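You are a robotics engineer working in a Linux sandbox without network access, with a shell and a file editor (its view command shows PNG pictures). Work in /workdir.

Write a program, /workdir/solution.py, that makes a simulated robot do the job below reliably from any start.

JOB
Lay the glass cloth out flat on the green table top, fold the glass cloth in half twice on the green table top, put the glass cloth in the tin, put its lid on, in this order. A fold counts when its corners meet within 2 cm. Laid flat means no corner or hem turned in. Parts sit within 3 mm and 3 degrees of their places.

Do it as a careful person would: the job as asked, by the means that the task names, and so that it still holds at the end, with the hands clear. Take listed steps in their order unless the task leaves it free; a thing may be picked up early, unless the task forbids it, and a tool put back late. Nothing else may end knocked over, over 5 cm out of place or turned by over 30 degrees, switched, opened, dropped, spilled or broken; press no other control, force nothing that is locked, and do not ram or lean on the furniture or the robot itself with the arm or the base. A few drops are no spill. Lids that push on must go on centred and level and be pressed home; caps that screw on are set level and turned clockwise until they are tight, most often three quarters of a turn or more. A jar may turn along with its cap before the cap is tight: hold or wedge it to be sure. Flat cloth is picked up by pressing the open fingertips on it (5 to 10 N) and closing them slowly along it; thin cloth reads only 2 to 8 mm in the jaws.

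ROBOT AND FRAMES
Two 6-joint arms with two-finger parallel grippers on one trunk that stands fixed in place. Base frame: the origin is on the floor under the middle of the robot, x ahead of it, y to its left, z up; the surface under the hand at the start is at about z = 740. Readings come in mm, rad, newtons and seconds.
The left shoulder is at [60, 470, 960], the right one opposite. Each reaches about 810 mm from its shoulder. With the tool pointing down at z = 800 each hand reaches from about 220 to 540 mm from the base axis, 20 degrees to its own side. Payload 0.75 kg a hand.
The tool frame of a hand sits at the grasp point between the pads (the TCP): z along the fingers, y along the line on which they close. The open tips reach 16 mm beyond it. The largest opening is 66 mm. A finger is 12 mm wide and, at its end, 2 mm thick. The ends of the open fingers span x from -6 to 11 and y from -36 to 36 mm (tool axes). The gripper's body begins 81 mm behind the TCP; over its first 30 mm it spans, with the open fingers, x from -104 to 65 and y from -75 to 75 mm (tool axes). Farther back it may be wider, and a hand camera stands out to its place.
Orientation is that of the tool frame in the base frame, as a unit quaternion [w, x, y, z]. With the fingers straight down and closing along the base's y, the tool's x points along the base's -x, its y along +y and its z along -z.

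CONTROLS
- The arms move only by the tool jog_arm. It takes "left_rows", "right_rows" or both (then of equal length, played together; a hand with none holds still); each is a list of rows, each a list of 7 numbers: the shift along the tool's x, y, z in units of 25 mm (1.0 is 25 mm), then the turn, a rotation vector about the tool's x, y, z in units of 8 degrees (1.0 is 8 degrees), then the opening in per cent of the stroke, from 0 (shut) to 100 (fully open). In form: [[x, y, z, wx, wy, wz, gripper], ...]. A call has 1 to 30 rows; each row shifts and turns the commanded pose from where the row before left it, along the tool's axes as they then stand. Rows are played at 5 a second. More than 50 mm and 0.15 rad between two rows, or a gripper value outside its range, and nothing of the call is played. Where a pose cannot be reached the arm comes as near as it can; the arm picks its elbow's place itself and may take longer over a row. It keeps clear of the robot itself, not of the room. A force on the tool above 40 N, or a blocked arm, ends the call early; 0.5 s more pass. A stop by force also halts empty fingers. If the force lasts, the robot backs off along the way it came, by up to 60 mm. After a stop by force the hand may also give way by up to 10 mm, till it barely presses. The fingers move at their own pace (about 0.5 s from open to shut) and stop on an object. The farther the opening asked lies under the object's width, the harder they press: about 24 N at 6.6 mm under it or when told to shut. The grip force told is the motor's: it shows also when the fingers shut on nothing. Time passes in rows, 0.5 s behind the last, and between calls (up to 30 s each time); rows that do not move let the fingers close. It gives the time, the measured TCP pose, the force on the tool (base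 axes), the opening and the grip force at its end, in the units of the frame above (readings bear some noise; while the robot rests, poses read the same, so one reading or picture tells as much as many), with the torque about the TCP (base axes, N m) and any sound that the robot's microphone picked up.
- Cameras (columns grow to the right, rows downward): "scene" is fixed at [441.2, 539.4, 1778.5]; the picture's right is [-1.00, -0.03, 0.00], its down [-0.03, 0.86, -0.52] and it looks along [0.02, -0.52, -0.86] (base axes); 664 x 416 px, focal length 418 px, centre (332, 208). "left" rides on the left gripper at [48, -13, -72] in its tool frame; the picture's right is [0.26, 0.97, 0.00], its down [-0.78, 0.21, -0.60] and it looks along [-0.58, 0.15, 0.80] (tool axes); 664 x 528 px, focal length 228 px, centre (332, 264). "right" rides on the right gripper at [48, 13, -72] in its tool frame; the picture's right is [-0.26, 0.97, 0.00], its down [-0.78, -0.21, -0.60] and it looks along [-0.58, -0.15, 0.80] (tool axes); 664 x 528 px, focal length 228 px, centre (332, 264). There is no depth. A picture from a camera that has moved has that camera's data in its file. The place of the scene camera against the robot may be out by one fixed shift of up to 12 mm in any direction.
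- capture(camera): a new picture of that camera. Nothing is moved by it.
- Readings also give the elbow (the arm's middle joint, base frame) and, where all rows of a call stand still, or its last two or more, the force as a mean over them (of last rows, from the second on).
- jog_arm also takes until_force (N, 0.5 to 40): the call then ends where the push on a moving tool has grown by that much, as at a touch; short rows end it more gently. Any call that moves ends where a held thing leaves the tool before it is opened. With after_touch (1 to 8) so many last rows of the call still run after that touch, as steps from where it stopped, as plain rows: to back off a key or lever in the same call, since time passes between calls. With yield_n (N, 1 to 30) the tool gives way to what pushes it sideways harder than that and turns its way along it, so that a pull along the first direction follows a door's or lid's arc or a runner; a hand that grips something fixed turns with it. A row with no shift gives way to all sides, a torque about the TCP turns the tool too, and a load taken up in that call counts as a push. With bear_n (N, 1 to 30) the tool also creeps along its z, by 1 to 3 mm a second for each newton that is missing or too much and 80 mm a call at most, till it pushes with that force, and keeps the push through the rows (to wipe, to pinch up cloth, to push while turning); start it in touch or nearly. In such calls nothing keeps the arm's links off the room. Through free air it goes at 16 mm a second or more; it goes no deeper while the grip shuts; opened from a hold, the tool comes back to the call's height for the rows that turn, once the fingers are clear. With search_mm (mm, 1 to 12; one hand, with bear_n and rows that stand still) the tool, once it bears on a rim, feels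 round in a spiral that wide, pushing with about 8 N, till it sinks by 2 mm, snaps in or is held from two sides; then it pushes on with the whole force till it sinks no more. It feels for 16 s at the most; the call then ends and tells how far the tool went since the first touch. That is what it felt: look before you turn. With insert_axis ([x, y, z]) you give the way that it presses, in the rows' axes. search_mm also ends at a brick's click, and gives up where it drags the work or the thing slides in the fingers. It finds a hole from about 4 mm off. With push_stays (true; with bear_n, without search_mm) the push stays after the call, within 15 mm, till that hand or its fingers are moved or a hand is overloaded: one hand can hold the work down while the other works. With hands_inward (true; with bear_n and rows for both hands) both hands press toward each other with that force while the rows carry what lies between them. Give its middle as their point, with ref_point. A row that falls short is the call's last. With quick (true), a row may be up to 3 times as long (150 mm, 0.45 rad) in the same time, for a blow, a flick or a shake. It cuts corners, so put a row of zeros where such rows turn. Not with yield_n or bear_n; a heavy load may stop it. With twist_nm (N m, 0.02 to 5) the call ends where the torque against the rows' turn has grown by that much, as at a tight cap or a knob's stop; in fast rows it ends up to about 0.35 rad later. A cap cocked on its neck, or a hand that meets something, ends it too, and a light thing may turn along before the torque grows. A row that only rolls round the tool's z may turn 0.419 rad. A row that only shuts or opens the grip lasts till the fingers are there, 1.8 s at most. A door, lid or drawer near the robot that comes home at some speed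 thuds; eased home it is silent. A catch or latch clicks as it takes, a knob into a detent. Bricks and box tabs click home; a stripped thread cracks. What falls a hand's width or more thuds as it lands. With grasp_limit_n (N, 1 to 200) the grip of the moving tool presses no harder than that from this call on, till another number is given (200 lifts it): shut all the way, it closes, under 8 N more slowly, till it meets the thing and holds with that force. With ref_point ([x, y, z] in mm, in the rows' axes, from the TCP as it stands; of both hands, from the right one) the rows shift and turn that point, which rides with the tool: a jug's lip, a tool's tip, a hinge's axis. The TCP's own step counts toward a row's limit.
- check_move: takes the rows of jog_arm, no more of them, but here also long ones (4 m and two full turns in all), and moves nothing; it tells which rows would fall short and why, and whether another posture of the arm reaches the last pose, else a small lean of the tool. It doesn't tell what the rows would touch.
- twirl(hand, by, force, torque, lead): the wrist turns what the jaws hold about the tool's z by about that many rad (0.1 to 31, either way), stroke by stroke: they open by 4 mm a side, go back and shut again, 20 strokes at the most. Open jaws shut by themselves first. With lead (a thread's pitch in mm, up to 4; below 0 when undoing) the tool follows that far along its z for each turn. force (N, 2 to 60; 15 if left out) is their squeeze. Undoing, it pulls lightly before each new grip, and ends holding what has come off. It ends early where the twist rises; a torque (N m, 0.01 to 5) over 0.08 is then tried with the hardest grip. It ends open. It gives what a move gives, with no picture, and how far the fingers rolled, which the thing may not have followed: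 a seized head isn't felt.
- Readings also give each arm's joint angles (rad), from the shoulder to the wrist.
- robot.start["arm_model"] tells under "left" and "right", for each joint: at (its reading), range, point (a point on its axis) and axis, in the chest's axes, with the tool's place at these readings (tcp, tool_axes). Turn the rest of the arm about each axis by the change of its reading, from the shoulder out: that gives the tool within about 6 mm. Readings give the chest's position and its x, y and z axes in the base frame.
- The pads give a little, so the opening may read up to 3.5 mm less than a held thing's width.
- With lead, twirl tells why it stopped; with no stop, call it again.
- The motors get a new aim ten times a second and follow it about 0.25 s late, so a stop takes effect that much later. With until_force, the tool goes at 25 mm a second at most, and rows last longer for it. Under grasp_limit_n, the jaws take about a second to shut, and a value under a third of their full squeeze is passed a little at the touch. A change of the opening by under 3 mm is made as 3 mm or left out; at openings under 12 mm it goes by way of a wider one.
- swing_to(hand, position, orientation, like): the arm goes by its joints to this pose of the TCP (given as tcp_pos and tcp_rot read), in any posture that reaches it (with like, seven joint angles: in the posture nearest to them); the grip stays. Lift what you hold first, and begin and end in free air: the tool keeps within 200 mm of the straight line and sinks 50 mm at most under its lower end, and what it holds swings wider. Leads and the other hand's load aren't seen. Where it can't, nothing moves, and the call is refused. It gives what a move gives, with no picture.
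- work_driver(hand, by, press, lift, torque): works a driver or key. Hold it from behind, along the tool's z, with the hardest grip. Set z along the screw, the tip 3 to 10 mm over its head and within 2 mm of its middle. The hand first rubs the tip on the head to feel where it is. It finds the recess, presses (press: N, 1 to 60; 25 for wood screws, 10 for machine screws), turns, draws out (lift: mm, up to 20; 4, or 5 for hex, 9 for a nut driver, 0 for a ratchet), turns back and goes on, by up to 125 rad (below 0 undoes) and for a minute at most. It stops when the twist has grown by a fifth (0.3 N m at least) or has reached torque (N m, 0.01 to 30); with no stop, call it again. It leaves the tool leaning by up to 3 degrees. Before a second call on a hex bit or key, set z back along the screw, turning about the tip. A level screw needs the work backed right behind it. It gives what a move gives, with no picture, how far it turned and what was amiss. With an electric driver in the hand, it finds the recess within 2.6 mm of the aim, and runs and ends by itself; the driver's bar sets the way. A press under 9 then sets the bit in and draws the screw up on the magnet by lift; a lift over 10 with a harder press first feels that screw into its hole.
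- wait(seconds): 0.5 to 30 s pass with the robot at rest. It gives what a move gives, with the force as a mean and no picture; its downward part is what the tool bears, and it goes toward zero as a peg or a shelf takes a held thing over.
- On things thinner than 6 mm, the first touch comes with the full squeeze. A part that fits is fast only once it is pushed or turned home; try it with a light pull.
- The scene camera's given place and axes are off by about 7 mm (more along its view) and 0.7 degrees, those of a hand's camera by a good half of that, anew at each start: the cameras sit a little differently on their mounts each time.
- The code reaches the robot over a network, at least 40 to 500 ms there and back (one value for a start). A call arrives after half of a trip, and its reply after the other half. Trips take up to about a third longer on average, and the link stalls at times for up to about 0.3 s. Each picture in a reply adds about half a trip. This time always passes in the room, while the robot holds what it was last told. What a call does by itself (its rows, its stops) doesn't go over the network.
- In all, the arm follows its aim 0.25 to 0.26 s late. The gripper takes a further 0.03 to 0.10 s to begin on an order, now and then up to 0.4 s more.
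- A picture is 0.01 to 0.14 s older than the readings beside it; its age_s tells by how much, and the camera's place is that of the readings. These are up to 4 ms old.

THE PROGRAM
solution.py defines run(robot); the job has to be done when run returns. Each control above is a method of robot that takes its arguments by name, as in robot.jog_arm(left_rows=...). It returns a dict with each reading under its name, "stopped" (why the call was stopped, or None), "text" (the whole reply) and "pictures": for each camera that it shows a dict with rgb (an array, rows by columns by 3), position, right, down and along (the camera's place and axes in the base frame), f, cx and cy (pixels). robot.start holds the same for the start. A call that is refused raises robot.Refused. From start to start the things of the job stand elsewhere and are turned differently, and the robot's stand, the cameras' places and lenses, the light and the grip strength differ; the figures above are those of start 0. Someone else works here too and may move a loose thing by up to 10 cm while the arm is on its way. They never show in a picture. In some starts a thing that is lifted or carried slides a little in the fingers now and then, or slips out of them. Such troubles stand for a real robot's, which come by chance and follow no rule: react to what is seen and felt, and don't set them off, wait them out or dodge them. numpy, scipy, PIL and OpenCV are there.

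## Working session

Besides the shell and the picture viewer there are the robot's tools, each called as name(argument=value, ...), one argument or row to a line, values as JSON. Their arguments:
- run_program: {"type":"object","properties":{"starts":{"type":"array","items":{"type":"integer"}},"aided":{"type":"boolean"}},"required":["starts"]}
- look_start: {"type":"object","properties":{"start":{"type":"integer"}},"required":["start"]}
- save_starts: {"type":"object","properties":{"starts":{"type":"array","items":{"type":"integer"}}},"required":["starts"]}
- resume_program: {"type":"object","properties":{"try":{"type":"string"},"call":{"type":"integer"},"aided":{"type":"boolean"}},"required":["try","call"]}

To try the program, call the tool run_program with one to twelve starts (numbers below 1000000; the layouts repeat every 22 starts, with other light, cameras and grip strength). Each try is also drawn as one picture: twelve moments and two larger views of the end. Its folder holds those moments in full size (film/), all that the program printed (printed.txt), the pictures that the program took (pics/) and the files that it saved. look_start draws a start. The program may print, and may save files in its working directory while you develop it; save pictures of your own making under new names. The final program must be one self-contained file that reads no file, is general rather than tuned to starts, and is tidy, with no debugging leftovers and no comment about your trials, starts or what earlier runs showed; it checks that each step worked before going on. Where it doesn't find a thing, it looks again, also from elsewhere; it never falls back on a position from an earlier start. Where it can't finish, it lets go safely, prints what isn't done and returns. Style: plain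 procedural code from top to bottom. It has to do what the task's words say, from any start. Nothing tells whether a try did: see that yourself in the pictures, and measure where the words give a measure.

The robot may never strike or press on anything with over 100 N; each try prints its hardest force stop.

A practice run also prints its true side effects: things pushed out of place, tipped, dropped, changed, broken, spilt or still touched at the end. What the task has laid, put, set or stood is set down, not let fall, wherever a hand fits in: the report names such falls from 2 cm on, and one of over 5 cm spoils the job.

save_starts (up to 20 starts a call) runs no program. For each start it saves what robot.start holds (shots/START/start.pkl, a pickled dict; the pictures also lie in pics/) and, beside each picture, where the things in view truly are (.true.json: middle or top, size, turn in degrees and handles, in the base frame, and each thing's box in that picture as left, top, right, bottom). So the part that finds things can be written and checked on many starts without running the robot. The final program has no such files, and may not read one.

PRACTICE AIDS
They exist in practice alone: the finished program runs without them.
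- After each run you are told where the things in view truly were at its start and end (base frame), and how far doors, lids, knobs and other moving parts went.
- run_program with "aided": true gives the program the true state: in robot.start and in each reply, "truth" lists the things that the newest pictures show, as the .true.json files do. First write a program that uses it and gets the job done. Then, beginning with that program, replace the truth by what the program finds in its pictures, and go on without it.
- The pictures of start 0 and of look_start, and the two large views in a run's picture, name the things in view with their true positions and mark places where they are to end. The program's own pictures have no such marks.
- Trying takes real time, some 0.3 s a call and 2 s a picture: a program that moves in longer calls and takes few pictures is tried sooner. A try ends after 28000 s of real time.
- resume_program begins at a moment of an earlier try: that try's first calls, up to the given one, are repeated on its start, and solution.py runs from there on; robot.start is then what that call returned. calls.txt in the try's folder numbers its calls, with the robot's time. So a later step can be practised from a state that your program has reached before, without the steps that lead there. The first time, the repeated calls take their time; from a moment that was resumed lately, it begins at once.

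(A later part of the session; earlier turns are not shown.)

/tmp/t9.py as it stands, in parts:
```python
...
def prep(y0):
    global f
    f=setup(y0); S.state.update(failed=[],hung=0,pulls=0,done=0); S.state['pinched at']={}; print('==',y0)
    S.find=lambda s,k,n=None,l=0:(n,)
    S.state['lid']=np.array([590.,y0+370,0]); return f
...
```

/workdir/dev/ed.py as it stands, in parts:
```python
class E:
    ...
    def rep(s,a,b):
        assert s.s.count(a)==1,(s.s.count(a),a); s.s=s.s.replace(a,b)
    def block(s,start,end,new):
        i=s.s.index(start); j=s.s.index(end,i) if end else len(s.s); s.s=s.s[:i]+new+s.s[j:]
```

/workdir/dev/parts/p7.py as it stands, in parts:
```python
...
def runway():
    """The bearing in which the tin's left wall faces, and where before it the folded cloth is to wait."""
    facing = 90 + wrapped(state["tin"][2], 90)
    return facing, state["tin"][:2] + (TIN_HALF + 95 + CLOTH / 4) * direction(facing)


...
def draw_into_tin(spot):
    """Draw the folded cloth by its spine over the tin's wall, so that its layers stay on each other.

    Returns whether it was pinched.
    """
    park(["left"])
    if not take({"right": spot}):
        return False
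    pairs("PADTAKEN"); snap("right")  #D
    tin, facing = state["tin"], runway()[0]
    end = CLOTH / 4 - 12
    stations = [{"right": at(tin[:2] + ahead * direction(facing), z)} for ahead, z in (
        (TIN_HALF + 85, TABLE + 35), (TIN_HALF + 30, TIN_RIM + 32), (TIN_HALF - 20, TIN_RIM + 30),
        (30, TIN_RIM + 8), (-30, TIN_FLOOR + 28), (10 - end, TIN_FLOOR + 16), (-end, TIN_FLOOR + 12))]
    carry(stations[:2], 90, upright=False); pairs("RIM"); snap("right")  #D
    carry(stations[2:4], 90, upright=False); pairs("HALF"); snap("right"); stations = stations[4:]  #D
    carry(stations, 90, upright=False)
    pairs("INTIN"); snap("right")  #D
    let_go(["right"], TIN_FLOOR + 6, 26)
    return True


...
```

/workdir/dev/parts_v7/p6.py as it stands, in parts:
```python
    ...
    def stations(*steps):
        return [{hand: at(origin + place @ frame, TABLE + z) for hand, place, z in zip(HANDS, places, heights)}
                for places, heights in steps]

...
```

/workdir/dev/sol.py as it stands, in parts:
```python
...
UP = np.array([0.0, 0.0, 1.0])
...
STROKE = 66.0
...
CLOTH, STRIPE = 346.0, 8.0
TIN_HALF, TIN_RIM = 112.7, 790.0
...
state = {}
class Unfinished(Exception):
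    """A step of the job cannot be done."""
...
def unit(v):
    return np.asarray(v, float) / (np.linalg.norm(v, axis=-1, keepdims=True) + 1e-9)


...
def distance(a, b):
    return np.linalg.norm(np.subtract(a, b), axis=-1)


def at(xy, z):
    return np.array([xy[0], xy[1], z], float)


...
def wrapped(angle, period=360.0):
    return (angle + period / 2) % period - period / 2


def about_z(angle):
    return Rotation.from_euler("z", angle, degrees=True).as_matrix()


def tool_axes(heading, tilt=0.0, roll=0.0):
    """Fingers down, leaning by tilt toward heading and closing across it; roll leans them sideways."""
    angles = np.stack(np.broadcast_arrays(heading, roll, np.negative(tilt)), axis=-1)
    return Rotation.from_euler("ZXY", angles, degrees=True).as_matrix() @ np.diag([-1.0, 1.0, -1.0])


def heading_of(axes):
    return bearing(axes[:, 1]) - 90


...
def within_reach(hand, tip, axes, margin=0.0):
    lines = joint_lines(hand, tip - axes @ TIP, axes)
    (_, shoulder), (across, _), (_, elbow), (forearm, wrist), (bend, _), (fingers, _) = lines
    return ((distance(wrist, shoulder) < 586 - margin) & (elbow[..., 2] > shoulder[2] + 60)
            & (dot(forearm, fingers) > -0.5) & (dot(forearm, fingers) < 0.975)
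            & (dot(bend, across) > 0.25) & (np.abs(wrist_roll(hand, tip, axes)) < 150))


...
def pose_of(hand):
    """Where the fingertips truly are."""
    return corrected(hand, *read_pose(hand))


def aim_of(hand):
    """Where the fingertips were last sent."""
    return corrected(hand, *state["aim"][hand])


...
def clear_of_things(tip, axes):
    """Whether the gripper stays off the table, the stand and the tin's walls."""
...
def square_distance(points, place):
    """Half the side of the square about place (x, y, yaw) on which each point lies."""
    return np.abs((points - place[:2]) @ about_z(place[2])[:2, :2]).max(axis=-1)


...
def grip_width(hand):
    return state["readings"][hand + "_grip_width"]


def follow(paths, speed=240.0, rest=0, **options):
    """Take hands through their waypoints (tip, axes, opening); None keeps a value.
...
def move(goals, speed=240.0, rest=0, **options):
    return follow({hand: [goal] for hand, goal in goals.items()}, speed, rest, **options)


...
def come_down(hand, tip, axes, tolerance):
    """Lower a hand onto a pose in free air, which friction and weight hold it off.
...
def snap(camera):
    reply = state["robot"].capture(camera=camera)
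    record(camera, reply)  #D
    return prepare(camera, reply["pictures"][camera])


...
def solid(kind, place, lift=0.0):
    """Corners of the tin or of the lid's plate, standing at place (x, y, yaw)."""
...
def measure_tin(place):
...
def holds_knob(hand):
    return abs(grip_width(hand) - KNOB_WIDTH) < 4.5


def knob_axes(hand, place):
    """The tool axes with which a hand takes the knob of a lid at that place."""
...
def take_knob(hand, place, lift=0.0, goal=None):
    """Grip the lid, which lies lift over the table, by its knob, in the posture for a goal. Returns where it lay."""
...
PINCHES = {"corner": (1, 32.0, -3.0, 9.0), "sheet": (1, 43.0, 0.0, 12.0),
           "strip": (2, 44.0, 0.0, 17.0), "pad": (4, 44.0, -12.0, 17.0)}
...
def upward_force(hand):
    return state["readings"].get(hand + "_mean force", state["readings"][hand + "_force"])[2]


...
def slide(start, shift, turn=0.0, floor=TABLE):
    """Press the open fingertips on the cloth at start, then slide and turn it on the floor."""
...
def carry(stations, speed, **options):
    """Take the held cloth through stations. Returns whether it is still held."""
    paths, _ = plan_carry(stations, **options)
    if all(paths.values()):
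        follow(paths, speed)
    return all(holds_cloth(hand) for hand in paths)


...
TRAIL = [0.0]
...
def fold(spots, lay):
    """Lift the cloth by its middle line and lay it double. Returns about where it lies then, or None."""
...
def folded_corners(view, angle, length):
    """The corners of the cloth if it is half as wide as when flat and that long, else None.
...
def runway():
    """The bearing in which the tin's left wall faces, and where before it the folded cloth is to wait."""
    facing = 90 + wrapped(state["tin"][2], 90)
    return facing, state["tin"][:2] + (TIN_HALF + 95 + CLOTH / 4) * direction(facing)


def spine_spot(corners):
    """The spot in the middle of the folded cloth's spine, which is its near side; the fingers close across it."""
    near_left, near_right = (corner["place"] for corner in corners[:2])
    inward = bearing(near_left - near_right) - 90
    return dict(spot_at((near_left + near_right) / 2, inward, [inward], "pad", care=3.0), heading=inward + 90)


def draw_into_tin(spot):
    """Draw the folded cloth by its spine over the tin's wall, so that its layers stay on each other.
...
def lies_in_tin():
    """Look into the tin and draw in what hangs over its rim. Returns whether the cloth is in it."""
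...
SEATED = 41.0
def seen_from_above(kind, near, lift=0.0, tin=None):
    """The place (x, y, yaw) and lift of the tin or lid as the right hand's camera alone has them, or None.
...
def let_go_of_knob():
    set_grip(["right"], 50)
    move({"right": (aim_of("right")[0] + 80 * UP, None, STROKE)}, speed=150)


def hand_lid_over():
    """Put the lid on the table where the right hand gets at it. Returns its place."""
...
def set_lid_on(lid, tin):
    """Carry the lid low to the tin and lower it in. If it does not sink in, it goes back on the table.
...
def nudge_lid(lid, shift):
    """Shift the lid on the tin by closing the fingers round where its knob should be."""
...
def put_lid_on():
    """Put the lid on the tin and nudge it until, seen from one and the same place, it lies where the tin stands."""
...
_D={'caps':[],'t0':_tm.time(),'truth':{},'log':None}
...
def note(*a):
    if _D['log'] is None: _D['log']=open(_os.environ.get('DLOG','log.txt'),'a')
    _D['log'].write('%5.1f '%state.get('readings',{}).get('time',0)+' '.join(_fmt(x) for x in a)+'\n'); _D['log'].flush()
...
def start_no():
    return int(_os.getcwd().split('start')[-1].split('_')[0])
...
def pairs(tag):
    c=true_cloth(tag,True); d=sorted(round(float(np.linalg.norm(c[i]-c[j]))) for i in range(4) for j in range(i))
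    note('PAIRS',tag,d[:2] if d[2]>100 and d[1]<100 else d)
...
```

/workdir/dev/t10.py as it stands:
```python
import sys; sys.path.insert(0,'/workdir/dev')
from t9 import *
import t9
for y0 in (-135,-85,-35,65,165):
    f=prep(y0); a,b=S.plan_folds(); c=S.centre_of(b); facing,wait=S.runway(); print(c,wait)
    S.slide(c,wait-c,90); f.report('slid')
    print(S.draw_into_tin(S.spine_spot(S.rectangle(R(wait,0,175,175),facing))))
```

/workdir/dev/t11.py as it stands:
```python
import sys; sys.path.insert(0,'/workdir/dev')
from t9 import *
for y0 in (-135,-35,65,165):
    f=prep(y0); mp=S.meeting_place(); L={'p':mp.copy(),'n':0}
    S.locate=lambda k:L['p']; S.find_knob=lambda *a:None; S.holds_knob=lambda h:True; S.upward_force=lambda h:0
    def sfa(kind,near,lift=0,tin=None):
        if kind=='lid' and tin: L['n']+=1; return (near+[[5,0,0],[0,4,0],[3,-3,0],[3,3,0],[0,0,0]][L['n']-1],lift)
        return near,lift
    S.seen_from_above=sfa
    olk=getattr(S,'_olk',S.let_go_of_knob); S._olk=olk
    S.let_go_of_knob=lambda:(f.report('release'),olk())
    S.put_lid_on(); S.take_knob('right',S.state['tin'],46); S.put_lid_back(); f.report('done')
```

View /workdir/runs/038_start9/film.png

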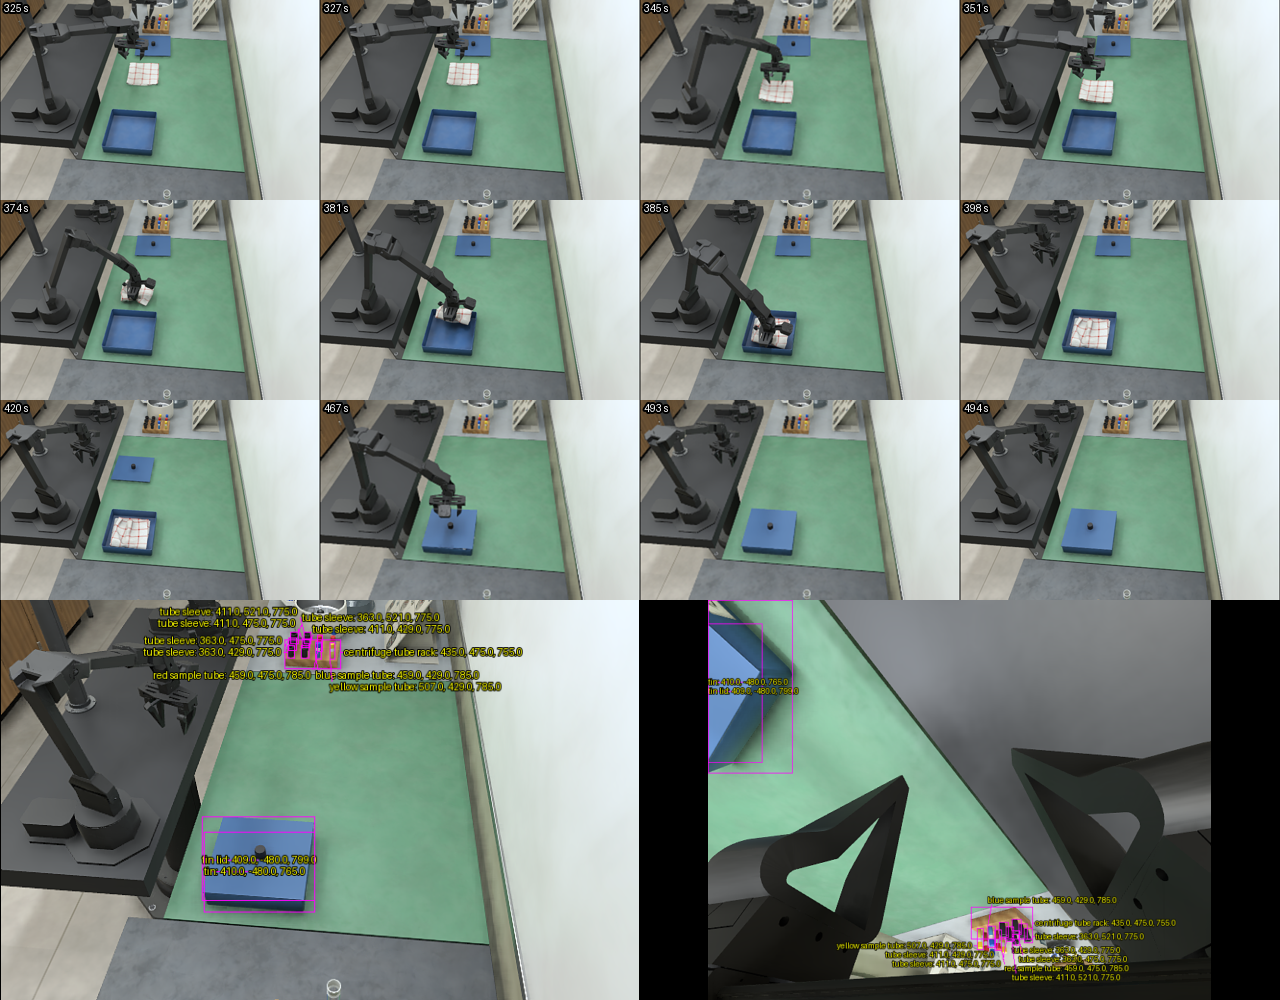

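```bash
cd /workdir
awk '$1>=366 && $1<=385' runs/038_start9/log.txt | grep '  \.' | cut -c1-130
PYTHONPATH=dev python3 - <<'E'
from ed import E
with E('p7') as e:
    e.block('def set_lid_on(','def nudge_lid(','''def set_lid_on(lid, goal):
    """Carry the lid low to the tin and set it down on it at goal. Returns whether it got there."""
    lid = take_knob("right", lid)
    lid = (seen_from_above("lid", lid) or [lid])[0]
    start, turn = pose_of("right")[0], about_z(wrapped(goal[2] - lid[2], 90))
    tip, axes = at(goal, SEATED) + turn @ (start - at(lid, 0)), turn @ aim_of("right")[1]
    gap = square_distance(solid("lid", lid)[:, :2], goal).min() - TIN_HALF - 35
    beside = start + max(gap, 0) * at(unit(goal[:2] - lid[:2]), 0)
    follow({"right": [(start + 30 * UP, None, None), (beside + 30 * UP, None, None)]}, speed=150)
    if holds_knob("right"):
        follow({"right": [(at(beside, tip[2] + 40), None, None), (tip + 40 * UP, axes, None)]}, speed=150)
        come_down("right", tip + 16 * UP, axes, tolerance=1.5)
        move({"right": (aim_of("right")[0] - 11 * UP, None, None)}, speed=40, rest=2)
        note("lowered", pose_of("right")[0] - tip, upward_force("right"))  #D
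    arrived = holds_knob("right")
    let_go_of_knob()
    return arrived


''')
    e.block('def put_lid_on(',None,'''def put_lid_on():
    """Put the lid on the tin and nudge it until it has sunk in where the tin stands.

    Both are measured from one and the same pose. A lid that lies level but far off
    is hooked over the tin's wall; it is set on anew, with an allowance for the miss.
    """
    def look(kind, *where):
        follow({"right": [(lookout + [0, 20, -40], about_z(6) @ axes, STROKE), (lookout, axes, None)]}, rest=2)
        return seen_from_above(kind, *where) or (None, None)

    allowance = np.zeros(3)
    for _ in range(5):
        lid = hand_lid_over()
        measure_tin(state["tin"])
        lookout, axes = at(state["tin"], TIN_RIM + 190), tool_axes(heading_of(knob_axes("right", lid)))
        tin, rim = look("tin", state["tin"])
        if tin is None or not set_lid_on(lid, tin + allowance):
            continue
        for nudges in range(6):
            lid, lift = look("lid", tin, rim + SEATED, (tin, rim))
            note("LID", lid is not None and (lid - tin, lift - rim))  #D
            if lid is None:
                break
            off, sunk = distance(lid[:2], tin[:2]), lift < rim + SEATED + 1.8
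            if sunk and off < 2.0 and abs(lid[2] - tin[2]) < 2:
                return
            if nudges == 0 and off < 14:
                allowance += 0.7 * (tin - lid)
            if off > (5.5 if sunk else 12) or abs(lid[2] - tin[2]) > 2:
                break
            nudge_lid(lid, max(off, 0 if sunk else 2.5) * unit(tin[:2] - lid[:2]))
    raise Unfinished("the lid does not sit square on the tin")

''')
    e.rep('''    carry(stations[:2], 90, upright=False); pairs("RIM"); snap("right")  #D
    carry(stations[2:4], 90, upright=False); pairs("HALF"); snap("right"); stations = stations[4:]  #D
''','')
    e.rep('''    pairs("PADTAKEN"); snap("right")  #D''','''    pairs("PADTAKEN"); note("grips", grip_width("right")); snap("right")  #D''')
    e.rep('''    pairs("INTIN"); snap("right")  #D''','''    pairs("INTIN"); note("grips", grip_width("right"))  #D''')
with E('p5') as e:
    e.rep('"pad": (4, 44.0, -12.0, 17.0)','"pad": (4, 44.0, 0.0, 29.0)')
with E('p9') as e:
    e.rep('centre, folds, spreads = None, 0, 0','centre, folds, spreads, lie = None, 0, 0, 0.0')
    e.rep('folded_corners(view, 0, CLOTH / 2)','folded_corners(view, lie, CLOTH / 2)')
    e.block('            state["done"] = 2\n','        elif spots and plan_pinch','''            state["done"], spine = 2, spine_spot(pad)
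            measure_tin(state["tin"])
            lie, centre = runway()
            if distance(view["centre"], centre) > 30 or abs(lie - spine["inward"]) > 12:
                slide(view["centre"], centre - view["centre"], lie - spine["inward"])
            elif draw_into_tin(spine) and lies_in_tin():
                return
''')
    e.rep('''            centre, folds, state["done"] = fold(spots, second if strip else first), 2 if strip else 1, 1''','''            centre = fold(spots, second if strip else first)
            folds, lie, state["done"] = 2 if strip else 1, 0.0, 1''')
    e.rep('''

def lay_fold_and_stow''','''
def lay_fold_and_stow''')
E
cat > dev/x18.py <<'E'
_run=run
def run(robot):
    s=start_no(); _D['limit']=640
    k=[0,1,2,3,4,5,7,9,10,13,16,18].index(s)
    if k%2: PINCHES['corner']=(1,43.,7.3,9.)
    TRAIL[0]=70.*((k//2)%2)
    note('SETUP',PINCHES['corner'],TRAIL)
    _run(robot)
E
dev/build.sh dev/x18.py; sed -n 20,62p dev/parts/p9.py; cat dev/lg.sh; cd /tmp; python3 /workdir/dev/t11.py 2>&1 | cut -c1-150 | tail -8; python3 /workdir/dev/t10.py 2>&1 | tail -3 | cut -c1-150
```

```text
367.7   . r [393.4 -250.5 743.6] lag [0.00 0.00 0.00] hd -2 tl 1 ro 1 F [-1.40 -1.00 5.0] g 24.2 w111
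369.6   . r [393.9 -250.3 743.3] lag [4.6 6.8 7.5] hd -1 tl 2 ro 2 F [1.80 2.10 11.8] g 24.2 w122
371.0   . r [394.7 -249.7 743.4] lag [5.5 7.4 7.7] hd -1 tl 2 ro 2 F [0.90 1.80 11.6] g 14.6 w130
372.7   . r [395.1 -251.3 743.6] lag [5.8 5.7 7.9] hd -2 tl 2 ro 2 F [-0.30 0.50 10.9] g 9.8 w137
373.9   . r [387.6 -256.7 745.5] lag [-4.2 -1.35 -6.5] hd -2 tl 0 ro 1 F [0.10 0.30 -2.00] g 3.6 w144
377.4   . r [406.6 -337.9 815.6] lag [1.75 2.23 -6.4] hd -2 tl -0 ro -0 F [4.2 2.10 -1.90] g 3.4 w165
380.7   . r [409.9 -447.8 801.3] lag [4.1 5.0 3.3] hd -2 tl 1 ro 1 F [1.50 0.90 1.90] g 3.6 w189
384.3   . r [404.3 -550.4 755.1] lag [-2.24 7.0 -0.90] hd -1 tl 0 ro 1 F [-3.0 1.70 2.90] g 3.6 w209
    for hand in HANDS:
        prepare(hand, start["pictures"][hand])


def lay_fold_and_stow():
    """Look at the cloth and do what comes next for it, until it lies folded in the tin."""
    generator = np.random.default_rng(0)
    centre, folds, spreads, lie = None, 0, 0, 0.0
    first, second = plan_folds()
    for _ in range(ROUNDS):
        view = survey(centre)
        note("ROUND", folds, spreads, "area", view["area"] / CLOTH ** 2); draw("round", view); pairs("NOW"); dump_state("r%d" % _); out_of_time()  #D
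        pad = folds == 2 and folded_corners(view, lie, CLOTH / 2)
        strip = folds > 0 and folded_corners(view, first[1] - np.sign(first[1]) * 90, CLOTH)
        flat = lies_flat(view, max(spreads - 3, 0)) and rectangle(view, 0)
        spots = (strip or flat) and middle_spots(view, strip or flat, "strip" if strip else "sheet")
        centre = None
        if pad:
            state["done"], spine = 2, spine_spot(pad)
            measure_tin(state["tin"])
            lie, centre = runway()
            if distance(view["centre"], centre) > 30 or abs(lie - spine["inward"]) > 12:
                slide(view["centre"], centre - view["centre"], lie - spine["inward"])
            elif draw_into_tin(spine) and lies_in_tin():
                return
        elif spots and plan_pinch(spots):
            centre = fold(spots, second if strip else first)
            folds, lie, state["done"] = 2 if strip else 1, 0.0, 1
        elif strip:
            note("SLIDE", view["centre"], centre_of(first))  #D
            slide(view["centre"], centre_of(first) - view["centre"])
        else:
            centre = spread(view, lambda: generator.normal(0, 0.7 * spreads))
            folds, spreads, state["done"] = 0, spreads + 1, 0
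    raise Unfinished("the cloth does not come to lie as it should")


def let_go_safely():
    """Lower what the hands still hold until it rests, and open them."""
    for hand in HANDS:
        if state["opening"][hand] == 0:
            rest = KNOB_TOP - 22 if holds_knob(hand) else TABLE + 10
            move({hand: (at(aim_of(hand)[0], rest), None, None)}, speed=100, until_force=20)
#!/bin/bash
# lg.sh run starts... : compact log
r=$1; shift
for s in "$@"; do echo "== $s"; grep -E "${G:-ROUND|EMPTY|SLIP|LOST|UNFIN|FOLD|pull|TRUE (hang|fold)|corner .*\(\)$}" runs/${r}_start$s/log.txt | cut -c1-${W:-130}; done
== 165
release  t 19 gap 68 bad 0  (150 200 930) hd -70 tl -0 ro 0 | (411 -179 810) hd 62 tl 12 ro -0
release  t 35 gap 225 bad 0  (150 200 930) hd -70 tl -0 ro 0 | (410 -180 802) hd 90 tl -0 ro 0
release  t 51 gap 222 bad 0  (150 200 930) hd -70 tl -0 ro 0 | (410 -180 802) hd -0 tl -0 ro 0
release  t 68 gap 233 bad 0  (150 200 930) hd -70 tl -0 ro 0 | (410 -180 802) hd 45 tl -0 ro 0
release  t 85 gap 234 bad 0  (150 200 930) hd -70 tl -0 ro 0 | (410 -180 802) hd -45 tl -0 ro 0
release  t 102 gap 77 bad 6 ('right', array([345. ,  68.7, 758. ]), np.False_) (150 200 930) hd -70 tl -0 ro 0 | (345 69 758) hd 40 tl -0 ro 0
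done     t 104 gap 77 bad 6 ('right', array([345. ,  68.7, 838. ]), np.False_) (150 200 930) hd -70 tl -0 ro 0 | (345 69 838) hd 40 tl -0 ro 0
pinch    t 29 gap 3 bad 0  (150 200 930) hd -70 tl -0 ro 0 | (410 56 752) hd -0 tl 36 ro 0
end      t 35 gap 90 bad 0  (150 200 930) hd -70 tl -0 ro 0 | (410 -254 756) hd -0 tl -20 ro 0
True
```

```bash
cd /workdir; sed -i 's/(TIN_HALF + 95 + CLOTH \/ 4)/(TIN_HALF + 72 + CLOTH \/ 4)/; s/(TIN_HALF + 85, TABLE + 35)/(TIN_HALF + 78, TABLE + 38)/' dev/parts/p7.py; dev/build.sh dev/x18.py; cd /tmp; python3 /workdir/dev/t10.py 2>&1 | tail -10 | cut -c1-150; python3 - <<'E'
import sys; sys.path.insert(0,'/workdir/dev')
from t9 import *
prep(165)
for y in (200,220,240,260): print(y,S.within_reach('left',np.array([150.,y,930]),S.tool_axes(-70),10),S.clear_of_things(np.array([150.,y,930]),S.tool_axes(-70)))
E
```

```text
slid     t 13 gap 125 bad 0  (150 200 930) hd -70 tl -0 ro 0 | (407 -13 830) hd 97 tl 3 ro 0
pinch    t 28 gap 164 bad 0  (150 200 930) hd -70 tl -0 ro 0 | (410 -67 752) hd -0 tl -0 ro 0
end      t 33 gap 215 bad 0  (150 200 930) hd -70 tl -0 ro 0 | (410 -354 756) hd -0 tl -0 ro 0
True
== 165
[401.5  62.7] [410.   91.2]
slid     t 13 gap 99 bad 0  (407 95 830) hd -5 tl -0 ro 0 | (150 -200 930) hd 70 tl -0 ro 0
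pinch    t 29 gap 56 bad 0  (150 200 930) hd -70 tl -0 ro 0 | (410 33 752) hd -0 tl 24 ro 0
end      t 34 gap 118 bad 0  (150 200 930) hd -70 tl -0 ro 0 | (410 -254 756) hd -0 tl -20 ro 0
True
== 165
200 True True
220 True True
240 True True
260 True True
```

run_program(
  starts=[0,1,2,3,4,5,7,9,10,13,16,18],
  aided=true,
)

```text
start 0: the program ran to its end; ended at 657 s after 484 calls; force stops 0; side effects: none; picture: runs/039_start0/film.png
truly, at the start (base frame, mm): glass cloth middle [490.0, -174.0, 761.0], its own corners [[417.0, -138.0, 741.0], [398.0, -264.0, 741.0], [547.0, -149.0, 771.0], [539.0, -61.0, 741.0]], 24% lying open; green table top top [570.0, -135.0, 740.0], turned 90.0 degrees; tin top [410.0, -480.0, 744.0], turned -90.0 degrees; tin lid middle [502.0, 192.0, 757.0], turned 142.0 degrees; tin middle [410.0, -480.0, 765.0], turned -90.0 degrees
truly, at the end (base frame, mm): glass cloth middle [406.0, -39.0, 747.0], its own corners [[494.0, -119.0, 760.0], [481.0, -129.0, 744.0], [491.0, -124.0, 746.0], [472.0, -72.0, 750.0]], 26% lying open; green table top top [570.0, -135.0, 740.0], turned 90.0 degrees; tin top [410.0, -480.0, 744.0], turned -90.0 degrees; tin lid middle [588.0, 256.0, 757.0], turned -180.0 degrees; tube sleeve middle [363.0, 429.0, 775.0], turned -90.0 degrees; tube sleeve middle [411.0, 429.0, 775.0], turned -90.0 degrees; tube sleeve middle [363.0, 475.0, 775.0], turned -90.0 degrees; tube sleeve middle [411.0, 475.0, 775.0], turned -90.0 degrees; blue sample tube middle [459.0, 429.0, 785.0], turned -90.0 degrees; tube sleeve middle [363.0, 521.0, 775.0], turned -90.0 degrees; tin middle [410.0, -480.0, 765.0], turned -90.0 degrees; centrifuge tube rack middle [435.0, 475.0, 755.0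], turned -90.0 degrees; red sample tube middle [459.0, 475.0, 785.0], turned -90.0 degrees
Not done: folding it twice, putting it in the tin, putting the lid on (debug time limit).

start 1: the program ran to its end; ended at 654 s after 400 calls; force stops 0; side effects: none; picture: runs/039_start1/film.png
truly, at the start (base frame, mm): glass cloth middle [470.0, -3.0, 761.0], its own corners [[381.0, 41.0, 741.0], [388.0, -84.0, 741.0], [502.0, -14.0, 804.0], [493.0, 113.0, 742.0]], 22% lying open; green table top top [570.0, -35.0, 740.0], turned 90.0 degrees; tin top [410.0, -380.0, 744.0], turned -90.0 degrees; tin lid middle [396.0, 251.0, 757.0], turned 18.0 degrees; tin middle [410.0, -380.0, 765.0], turned -90.0 degrees
truly, at the end (base frame, mm): glass cloth middle [446.0, 10.0, 742.0], its own corners [[297.0, 164.0, 741.0], [316.0, -126.0, 741.0], [639.0, -153.0, 742.0], [605.0, 199.0, 743.0]], 97% lying open; green table top top [570.0, -35.0, 740.0], turned 90.0 degrees; tin top [410.0, -380.0, 744.0], turned -90.0 degrees; tin lid middle [587.0, 335.0, 757.0], turned 0.0 degrees; tin middle [410.0, -380.0, 765.0], turned -90.0 degrees; tube sleeve middle [363.0, 529.0, 775.0], turned -90.0 degrees; tube sleeve middle [411.0, 529.0, 775.0], turned -90.0 degrees
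Not done: laying the cloth flat, folding it twice, putting it in the tin, putting the lid on (debug time limit).

start 2: the program ran to its end; ended at 677 s after 406 calls; force stops 0; side effects: none; picture: runs/039_start2/film.png
truly, at the start (base frame, mm): glass cloth middle [484.0, 13.0, 756.0], its own corners [[417.0, 82.0, 752.0], [364.0, -34.0, 741.0], [557.0, -22.0, 741.0], [584.0, 106.0, 742.0]], 30% lying open; green table top top [570.0, -35.0, 740.0], turned 90.0 degrees; tin top [410.0, -380.0, 744.0], turned -90.0 degrees; tin lid middle [443.0, 275.0, 757.0], turned 82.0 degrees; tin middle [410.0, -380.0, 765.0], turned -90.0 degrees
truly, at the end (base frame, mm): glass cloth middle [337.0, -69.0, 750.0], its own corners [[482.0, -64.0, 741.0], [418.0, -145.0, 741.0], [377.0, 63.0, 758.0], [366.0, 67.0, 747.0]], 32% lying open; green table top top [570.0, -35.0, 740.0], turned 90.0 degrees; tin top [410.0, -380.0, 744.0], turned -90.0 degrees; tin lid middle [589.0, 345.0, 757.0], turned 90.0 degrees; tin middle [410.0, -380.0, 765.0], turned -90.0 degrees; tube sleeve middle [363.0, 529.0, 775.0], turned -90.0 degrees
Not done: laying the cloth flat, folding it twice, putting it in the tin, putting the lid on (debug time limit).

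start 3: the program ran to its end; ended at 328 s after 228 calls; force stops 0; side effects: none; picture: runs/039_start3/film.png
truly, at the start (base frame, mm): glass cloth middle [469.0, -72.0, 761.0], its own corners [[389.0, -28.0, 741.0], [388.0, -174.0, 741.0], [515.0, -68.0, 741.0], [428.0, 49.0, 741.0]], 25% lying open; green table top top [570.0, -35.0, 740.0], turned 90.0 degrees; tin top [410.0, -380.0, 744.0], turned -90.0 degrees; tin lid middle [428.0, 221.0, 757.0], turned 176.0 degrees; tin middle [410.0, -380.0, 765.0], turned -90.0 degrees
truly, at the end (base frame, mm): glass cloth middle [400.0, -114.0, 744.0], its own corners [[320.0, -29.0, 741.0], [316.0, -23.0, 741.0], [313.0, -24.0, 742.0], [317.0, -46.0, 741.0]], 26% lying open; green table top top [570.0, -35.0, 740.0], turned 90.0 degrees; tin top [410.0, -380.0, 744.0], turned -90.0 degrees; tin lid middle [587.0, 339.0, 757.0], turned 180.0 degrees; tin middle [410.0, -380.0, 765.0], turned -90.0 degrees; tube sleeve middle [363.0, 529.0, 775.0], turned -90.0 degrees
Not done: putting it in the tin, putting the lid on (the cloth is out of reach).

start 4: the program ran to its end; ended at 492 s after 265 calls; force stops 0; side effects: none; picture: runs/039_start4/film.png
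truly, at the start (base frame, mm): glass cloth middle [493.0, -51.0, 758.0], its own corners [[419.0, 7.0, 741.0], [373.0, -97.0, 741.0], [569.0, -58.0, 741.0], [543.0, 69.0, 741.0]], 28% lying open; green table top top [570.0, -35.0, 740.0], turned 90.0 degrees; tin top [410.0, -380.0, 744.0], turned -90.0 degrees; tin lid middle [438.0, 262.0, 757.0], turned -104.0 degrees; tin middle [410.0, -380.0, 765.0], turned -90.0 degrees
truly, at the end (base frame, mm): glass cloth middle [413.0, -379.0, 750.0], its own corners [[330.0, -287.0, 748.0], [341.0, -309.0, 750.0], [301.0, -337.0, 749.0], [325.0, -295.0, 750.0]], 28% lying open; green table top top [570.0, -35.0, 740.0], turned 90.0 degrees; tin top [410.0, -380.0, 744.0], turned -90.0 degrees; tin lid middle [410.0, -380.0, 799.0], turned 180.0 degrees; tin middle [410.0, -380.0, 765.0], turned -90.0 degrees; tube sleeve middle [363.0, 529.0, 775.0], turned -90.0 degrees

start 5: the program ran to its end; ended at 647 s after 442 calls; force stops 0; side effects: none; picture: runs/039_start5/film.png
truly, at the start (base frame, mm): glass cloth middle [574.0, 64.0, 758.0], its own corners [[491.0, 125.0, 741.0], [473.0, -9.0, 741.0], [636.0, 42.0, 741.0], [656.0, 188.0, 741.0]], 27% lying open; green table top top [570.0, 65.0, 740.0], turned 90.0 degrees; tin top [410.0, -280.0, 744.0], turned -90.0 degrees; tin lid middle [559.0, 361.0, 757.0], turned 133.0 degrees; tin middle [410.0, -280.0, 765.0], turned -90.0 degrees
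truly, at the end (base frame, mm): glass cloth middle [551.0, -175.0, 749.0], its own corners [[584.0, -344.0, 743.0], [572.0, -306.0, 741.0], [431.0, -151.0, 758.0], [437.0, -120.0, 752.0]], 38% lying open; green table top top [570.0, 65.0, 740.0], turned 90.0 degrees; tin top [411.0, -285.0, 744.0], turned -90.0 degrees; tin lid middle [588.0, 443.0, 757.0], turned 180.0 degrees; tin middle [411.0, -285.0, 765.0], turned -90.0 degrees
Not done: laying the cloth flat, folding it twice, putting it in the tin, putting the lid on (debug time limit).

start 7: the program ran to its end; ended at 700 s after 419 calls; force stops 0; side effects: none; picture: runs/039_start7/film.png
truly, at the start (base frame, mm): glass cloth middle [530.0, 42.0, 759.0], its own corners [[440.0, 112.0, 741.0], [407.0, -23.0, 741.0], [622.0, 29.0, 759.0], [642.0, 150.0, 741.0]], 26% lying open; green table top top [570.0, 65.0, 740.0], turned 90.0 degrees; tin top [410.0, -280.0, 744.0], turned -90.0 degrees; tin lid middle [597.0, 414.0, 757.0], turned -2.0 degrees; tin middle [410.0, -280.0, 765.0], turned -90.0 degrees
truly, at the end (base frame, mm): glass cloth middle [384.0, -35.0, 749.0], its own corners [[496.0, -74.0, 759.0], [514.0, 24.0, 750.0], [359.0, 172.0, 745.0], [468.0, -149.0, 743.0]], 40% lying open; green table top top [570.0, 65.0, 740.0], turned 90.0 degrees; tin top [413.0, -283.0, 744.0], turned -90.0 degrees; tin lid middle [597.0, 414.0, 757.0], turned -2.0 degrees; tin middle [413.0, -283.0, 765.0], turned -90.0 degrees
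Not done: laying the cloth flat, folding it twice, putting it in the tin, putting the lid on (debug time limit).

start 9: the program ran to its end; ended at 652 s after 364 calls; force stops 0; side effects: none; picture: runs/039_start9/film.png
truly, at the start (base frame, mm): glass cloth middle [476.0, -150.0, 759.0], its own corners [[386.0, -132.0, 741.0], [399.0, -252.0, 741.0], [546.0, -132.0, 741.0], [444.0, -41.0, 741.0]], 24% lying open; green table top top [570.0, -135.0, 740.0], turned 90.0 degrees; tin top [410.0, -480.0, 744.0], turned -90.0 degrees; tin lid middle [408.0, 161.0, 757.0], turned -57.0 degrees; tin middle [410.0, -480.0, 765.0], turned -90.0 degrees
truly, at the end (base frame, mm): glass cloth middle [444.0, -74.0, 742.0], its own corners [[310.0, 72.0, 741.0], [287.0, -223.0, 741.0], [622.0, -244.0, 742.0], [614.0, 101.0, 743.0]], 96% lying open; green table top top [570.0, -135.0, 740.0], turned 90.0 degrees; tin top [410.0, -480.0, 744.0], turned -90.0 degrees; tin lid middle [586.0, 247.0, 757.0], turned 0.0 degrees; tube sleeve middle [363.0, 429.0, 775.0], turned -90.0 degrees; tube sleeve middle [411.0, 429.0, 775.0], turned -90.0 degrees; tube sleeve middle [363.0, 475.0, 775.0], turned -90.0 degrees; tube sleeve middle [411.0, 475.0, 775.0], turned -90.0 degrees; blue sample tube middle [459.0, 429.0, 785.0], turned -90.0 degrees; tube sleeve middle [363.0, 521.0, 775.0], turned -90.0 degrees; tin middle [410.0, -480.0, 765.0], turned -90.0 degrees; centrifuge tube rack middle [435.0, 475.0, 755.0], turned -90.0 degrees
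Not done: laying the cloth flat, folding it twice, putting it in the tin, putting the lid on (debug time limit).

start 10: the program ran to its end; ended at 650 s after 436 calls; force stops 0; side effects: none; picture: runs/039_start10/film.png
truly, at the start (base frame, mm): glass cloth middle [487.0, -16.0, 762.0], its own corners [[416.0, 32.0, 744.0], [393.0, -82.0, 741.0], [547.0, -28.0, 741.0], [526.0, 94.0, 741.0]], 26% lying open; green table top top [570.0, -35.0, 740.0], turned 90.0 degrees; tin top [410.0, -380.0, 744.0], turned -90.0 degrees; tin lid middle [529.0, 247.0, 757.0], turned -1.0 degrees; tin middle [410.0, -380.0, 765.0], turned -90.0 degrees
truly, at the end (base frame, mm): glass cloth middle [339.0, -23.0, 750.0], its own corners [[455.0, -67.0, 754.0], [442.0, -102.0, 766.0], [397.0, 93.0, 741.0], [413.0, 65.0, 759.0]], 31% lying open; green table top top [570.0, -35.0, 740.0], turned 90.0 degrees; tin top [410.0, -380.0, 744.0], turned -90.0 degrees; tin lid middle [558.0, 329.0, 757.0], turned 2.0 degrees; tin middle [410.0, -380.0, 765.0], turned -90.0 degrees; tube sleeve middle [363.0, 529.0, 775.0], turned -90.0 degrees; tube sleeve middle [411.0, 529.0, 775.0], turned -90.0 degrees
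Not done: laying the cloth flat, folding it twice, putting it in the tin, putting the lid on (debug time limit).

start 13: the program ran to its end; ended at 653 s after 442 calls; force stops 0; side effects: none; picture: runs/039_start13/film.png
truly, at the start (base frame, mm): glass cloth middle [418.0, -74.0, 767.0], its own corners [[351.0, -31.0, 741.0], [344.0, -169.0, 741.0], [473.0, -56.0, 813.0], [391.0, 36.0, 741.0]], 21% lying open; green table top top [570.0, -85.0, 740.0], turned 90.0 degrees; tin top [410.0, -430.0, 744.0], turned -90.0 degrees; tin lid middle [461.0, 222.0, 757.0], turned 17.0 degrees; tin middle [410.0, -430.0, 765.0], turned -90.0 degrees
truly, at the end (base frame, mm): glass cloth middle [431.0, -41.0, 742.0], its own corners [[259.0, 142.0, 745.0], [285.0, -167.0, 745.0], [602.0, -219.0, 744.0], [590.0, 112.0, 741.0]], 95% lying open; green table top top [570.0, -85.0, 740.0], turned 90.0 degrees; tin top [410.0, -430.0, 744.0], turned -90.0 degrees; tin lid middle [584.0, 292.0, 757.0], turned 0.0 degrees; tube sleeve middle [363.0, 479.0, 775.0], turned -90.0 degrees; tin middle [410.0, -430.0, 765.0], turned -90.0 degrees; tube sleeve middle [411.0, 479.0, 775.0], turned -90.0 degrees; tube sleeve middle [363.0, 525.0, 775.0], turned -90.0 degrees; blue sample tube middle [459.0, 479.0, 785.0], turned -90.0 degrees
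Not done: laying the cloth flat, folding it twice, putting it in the tin, putting the lid on (debug time limit).

start 16: the program ran to its end; ended at 671 s after 371 calls; force stops 0; side effects: none; picture: runs/039_start16/film.png
truly, at the start (base frame, mm): glass cloth middle [533.0, 161.0, 759.0], its own corners [[448.0, 174.0, 742.0], [485.0, 44.0, 741.0], [581.0, 172.0, 741.0], [506.0, 286.0, 741.0]], 25% lying open; green table top top [570.0, 165.0, 740.0], turned 90.0 degrees; tin top [410.0, -180.0, 744.0], turned -90.0 degrees; tin lid middle [415.0, 484.0, 757.0], turned 57.0 degrees; tin middle [410.0, -180.0, 765.0], turned -90.0 degrees
truly, at the end (base frame, mm): glass cloth middle [438.0, 160.0, 742.0], its own corners [[265.0, 327.0, 750.0], [585.0, 332.0, 763.0], [623.0, -3.0, 741.0], [288.0, 29.0, 748.0]], 94% lying open; green table top top [570.0, 165.0, 740.0], turned 90.0 degrees; tin top [395.0, -206.0, 744.0], turned -95.0 degrees; tin lid middle [586.0, 543.0, 757.0], turned 90.0 degrees; tin middle [395.0, -206.0, 765.0], turned -95.0 degrees
Not done: laying the cloth flat, folding it twice, putting it in the tin, putting the lid on (debug time limit).

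start 18: the program ran to its end; ended at 366 s after 258 calls; force stops 0; side effects: none; picture: runs/039_start18/film.png
truly, at the start (base frame, mm): glass cloth middle [486.0, -184.0, 763.0], its own corners [[440.0, -131.0, 741.0], [388.0, -242.0, 741.0], [537.0, -203.0, 795.0], [559.0, -79.0, 741.0]], 20% lying open; green table top top [570.0, -135.0, 740.0], turned 90.0 degrees; tin top [410.0, -480.0, 744.0], turned -90.0 degrees; tin lid middle [549.0, 180.0, 757.0], turned 21.0 degrees; tin middle [410.0, -480.0, 765.0], turned -90.0 degrees; tube sleeve middle [363.0, 429.0, 775.0], turned -90.0 degrees; tube sleeve middle [411.0, 429.0, 775.0], turned -90.0 degrees
truly, at the end (base frame, mm): glass cloth middle [399.0, -215.0, 745.0], its own corners [[476.0, -121.0, 741.0], [476.0, -129.0, 741.0], [484.0, -146.0, 741.0], [481.0, -121.0, 745.0]], 25% lying open; green table top top [570.0, -135.0, 740.0], turned 90.0 degrees; tin top [410.0, -480.0, 744.0], turned -90.0 degrees; tin lid middle [584.0, 238.0, 757.0], turned 1.0 degrees; tube sleeve middle [363.0, 429.0, 775.0], turned -90.0 degrees; tube sleeve middle [411.0, 429.0, 775.0], turned -90.0 degrees; tube sleeve middle [363.0, 475.0, 775.0], turned -90.0 degrees; tube sleeve middle [411.0, 475.0, 775.0], turned -90.0 degrees; blue sample tube middle [459.0, 429.0, 785.0], turned -90.0 degrees; tube sleeve middle [363.0, 521.0, 775.0], turned -90.0 degrees; tin middle [410.0, -480.0, 765.0], turned -90.0 degrees; centrifuge tube rack middle [435.0, 475.0, 755.0], turned -90.0 degrees; red sample tube middle [459.0, 475.0, 785.0], turned -90.0 degrees; tube sleeve middle [411.0, 521.0, 775.0], turned -90.0 degrees
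Not done: putting it in the tin, putting the lid on (the cloth is out of reach).
```

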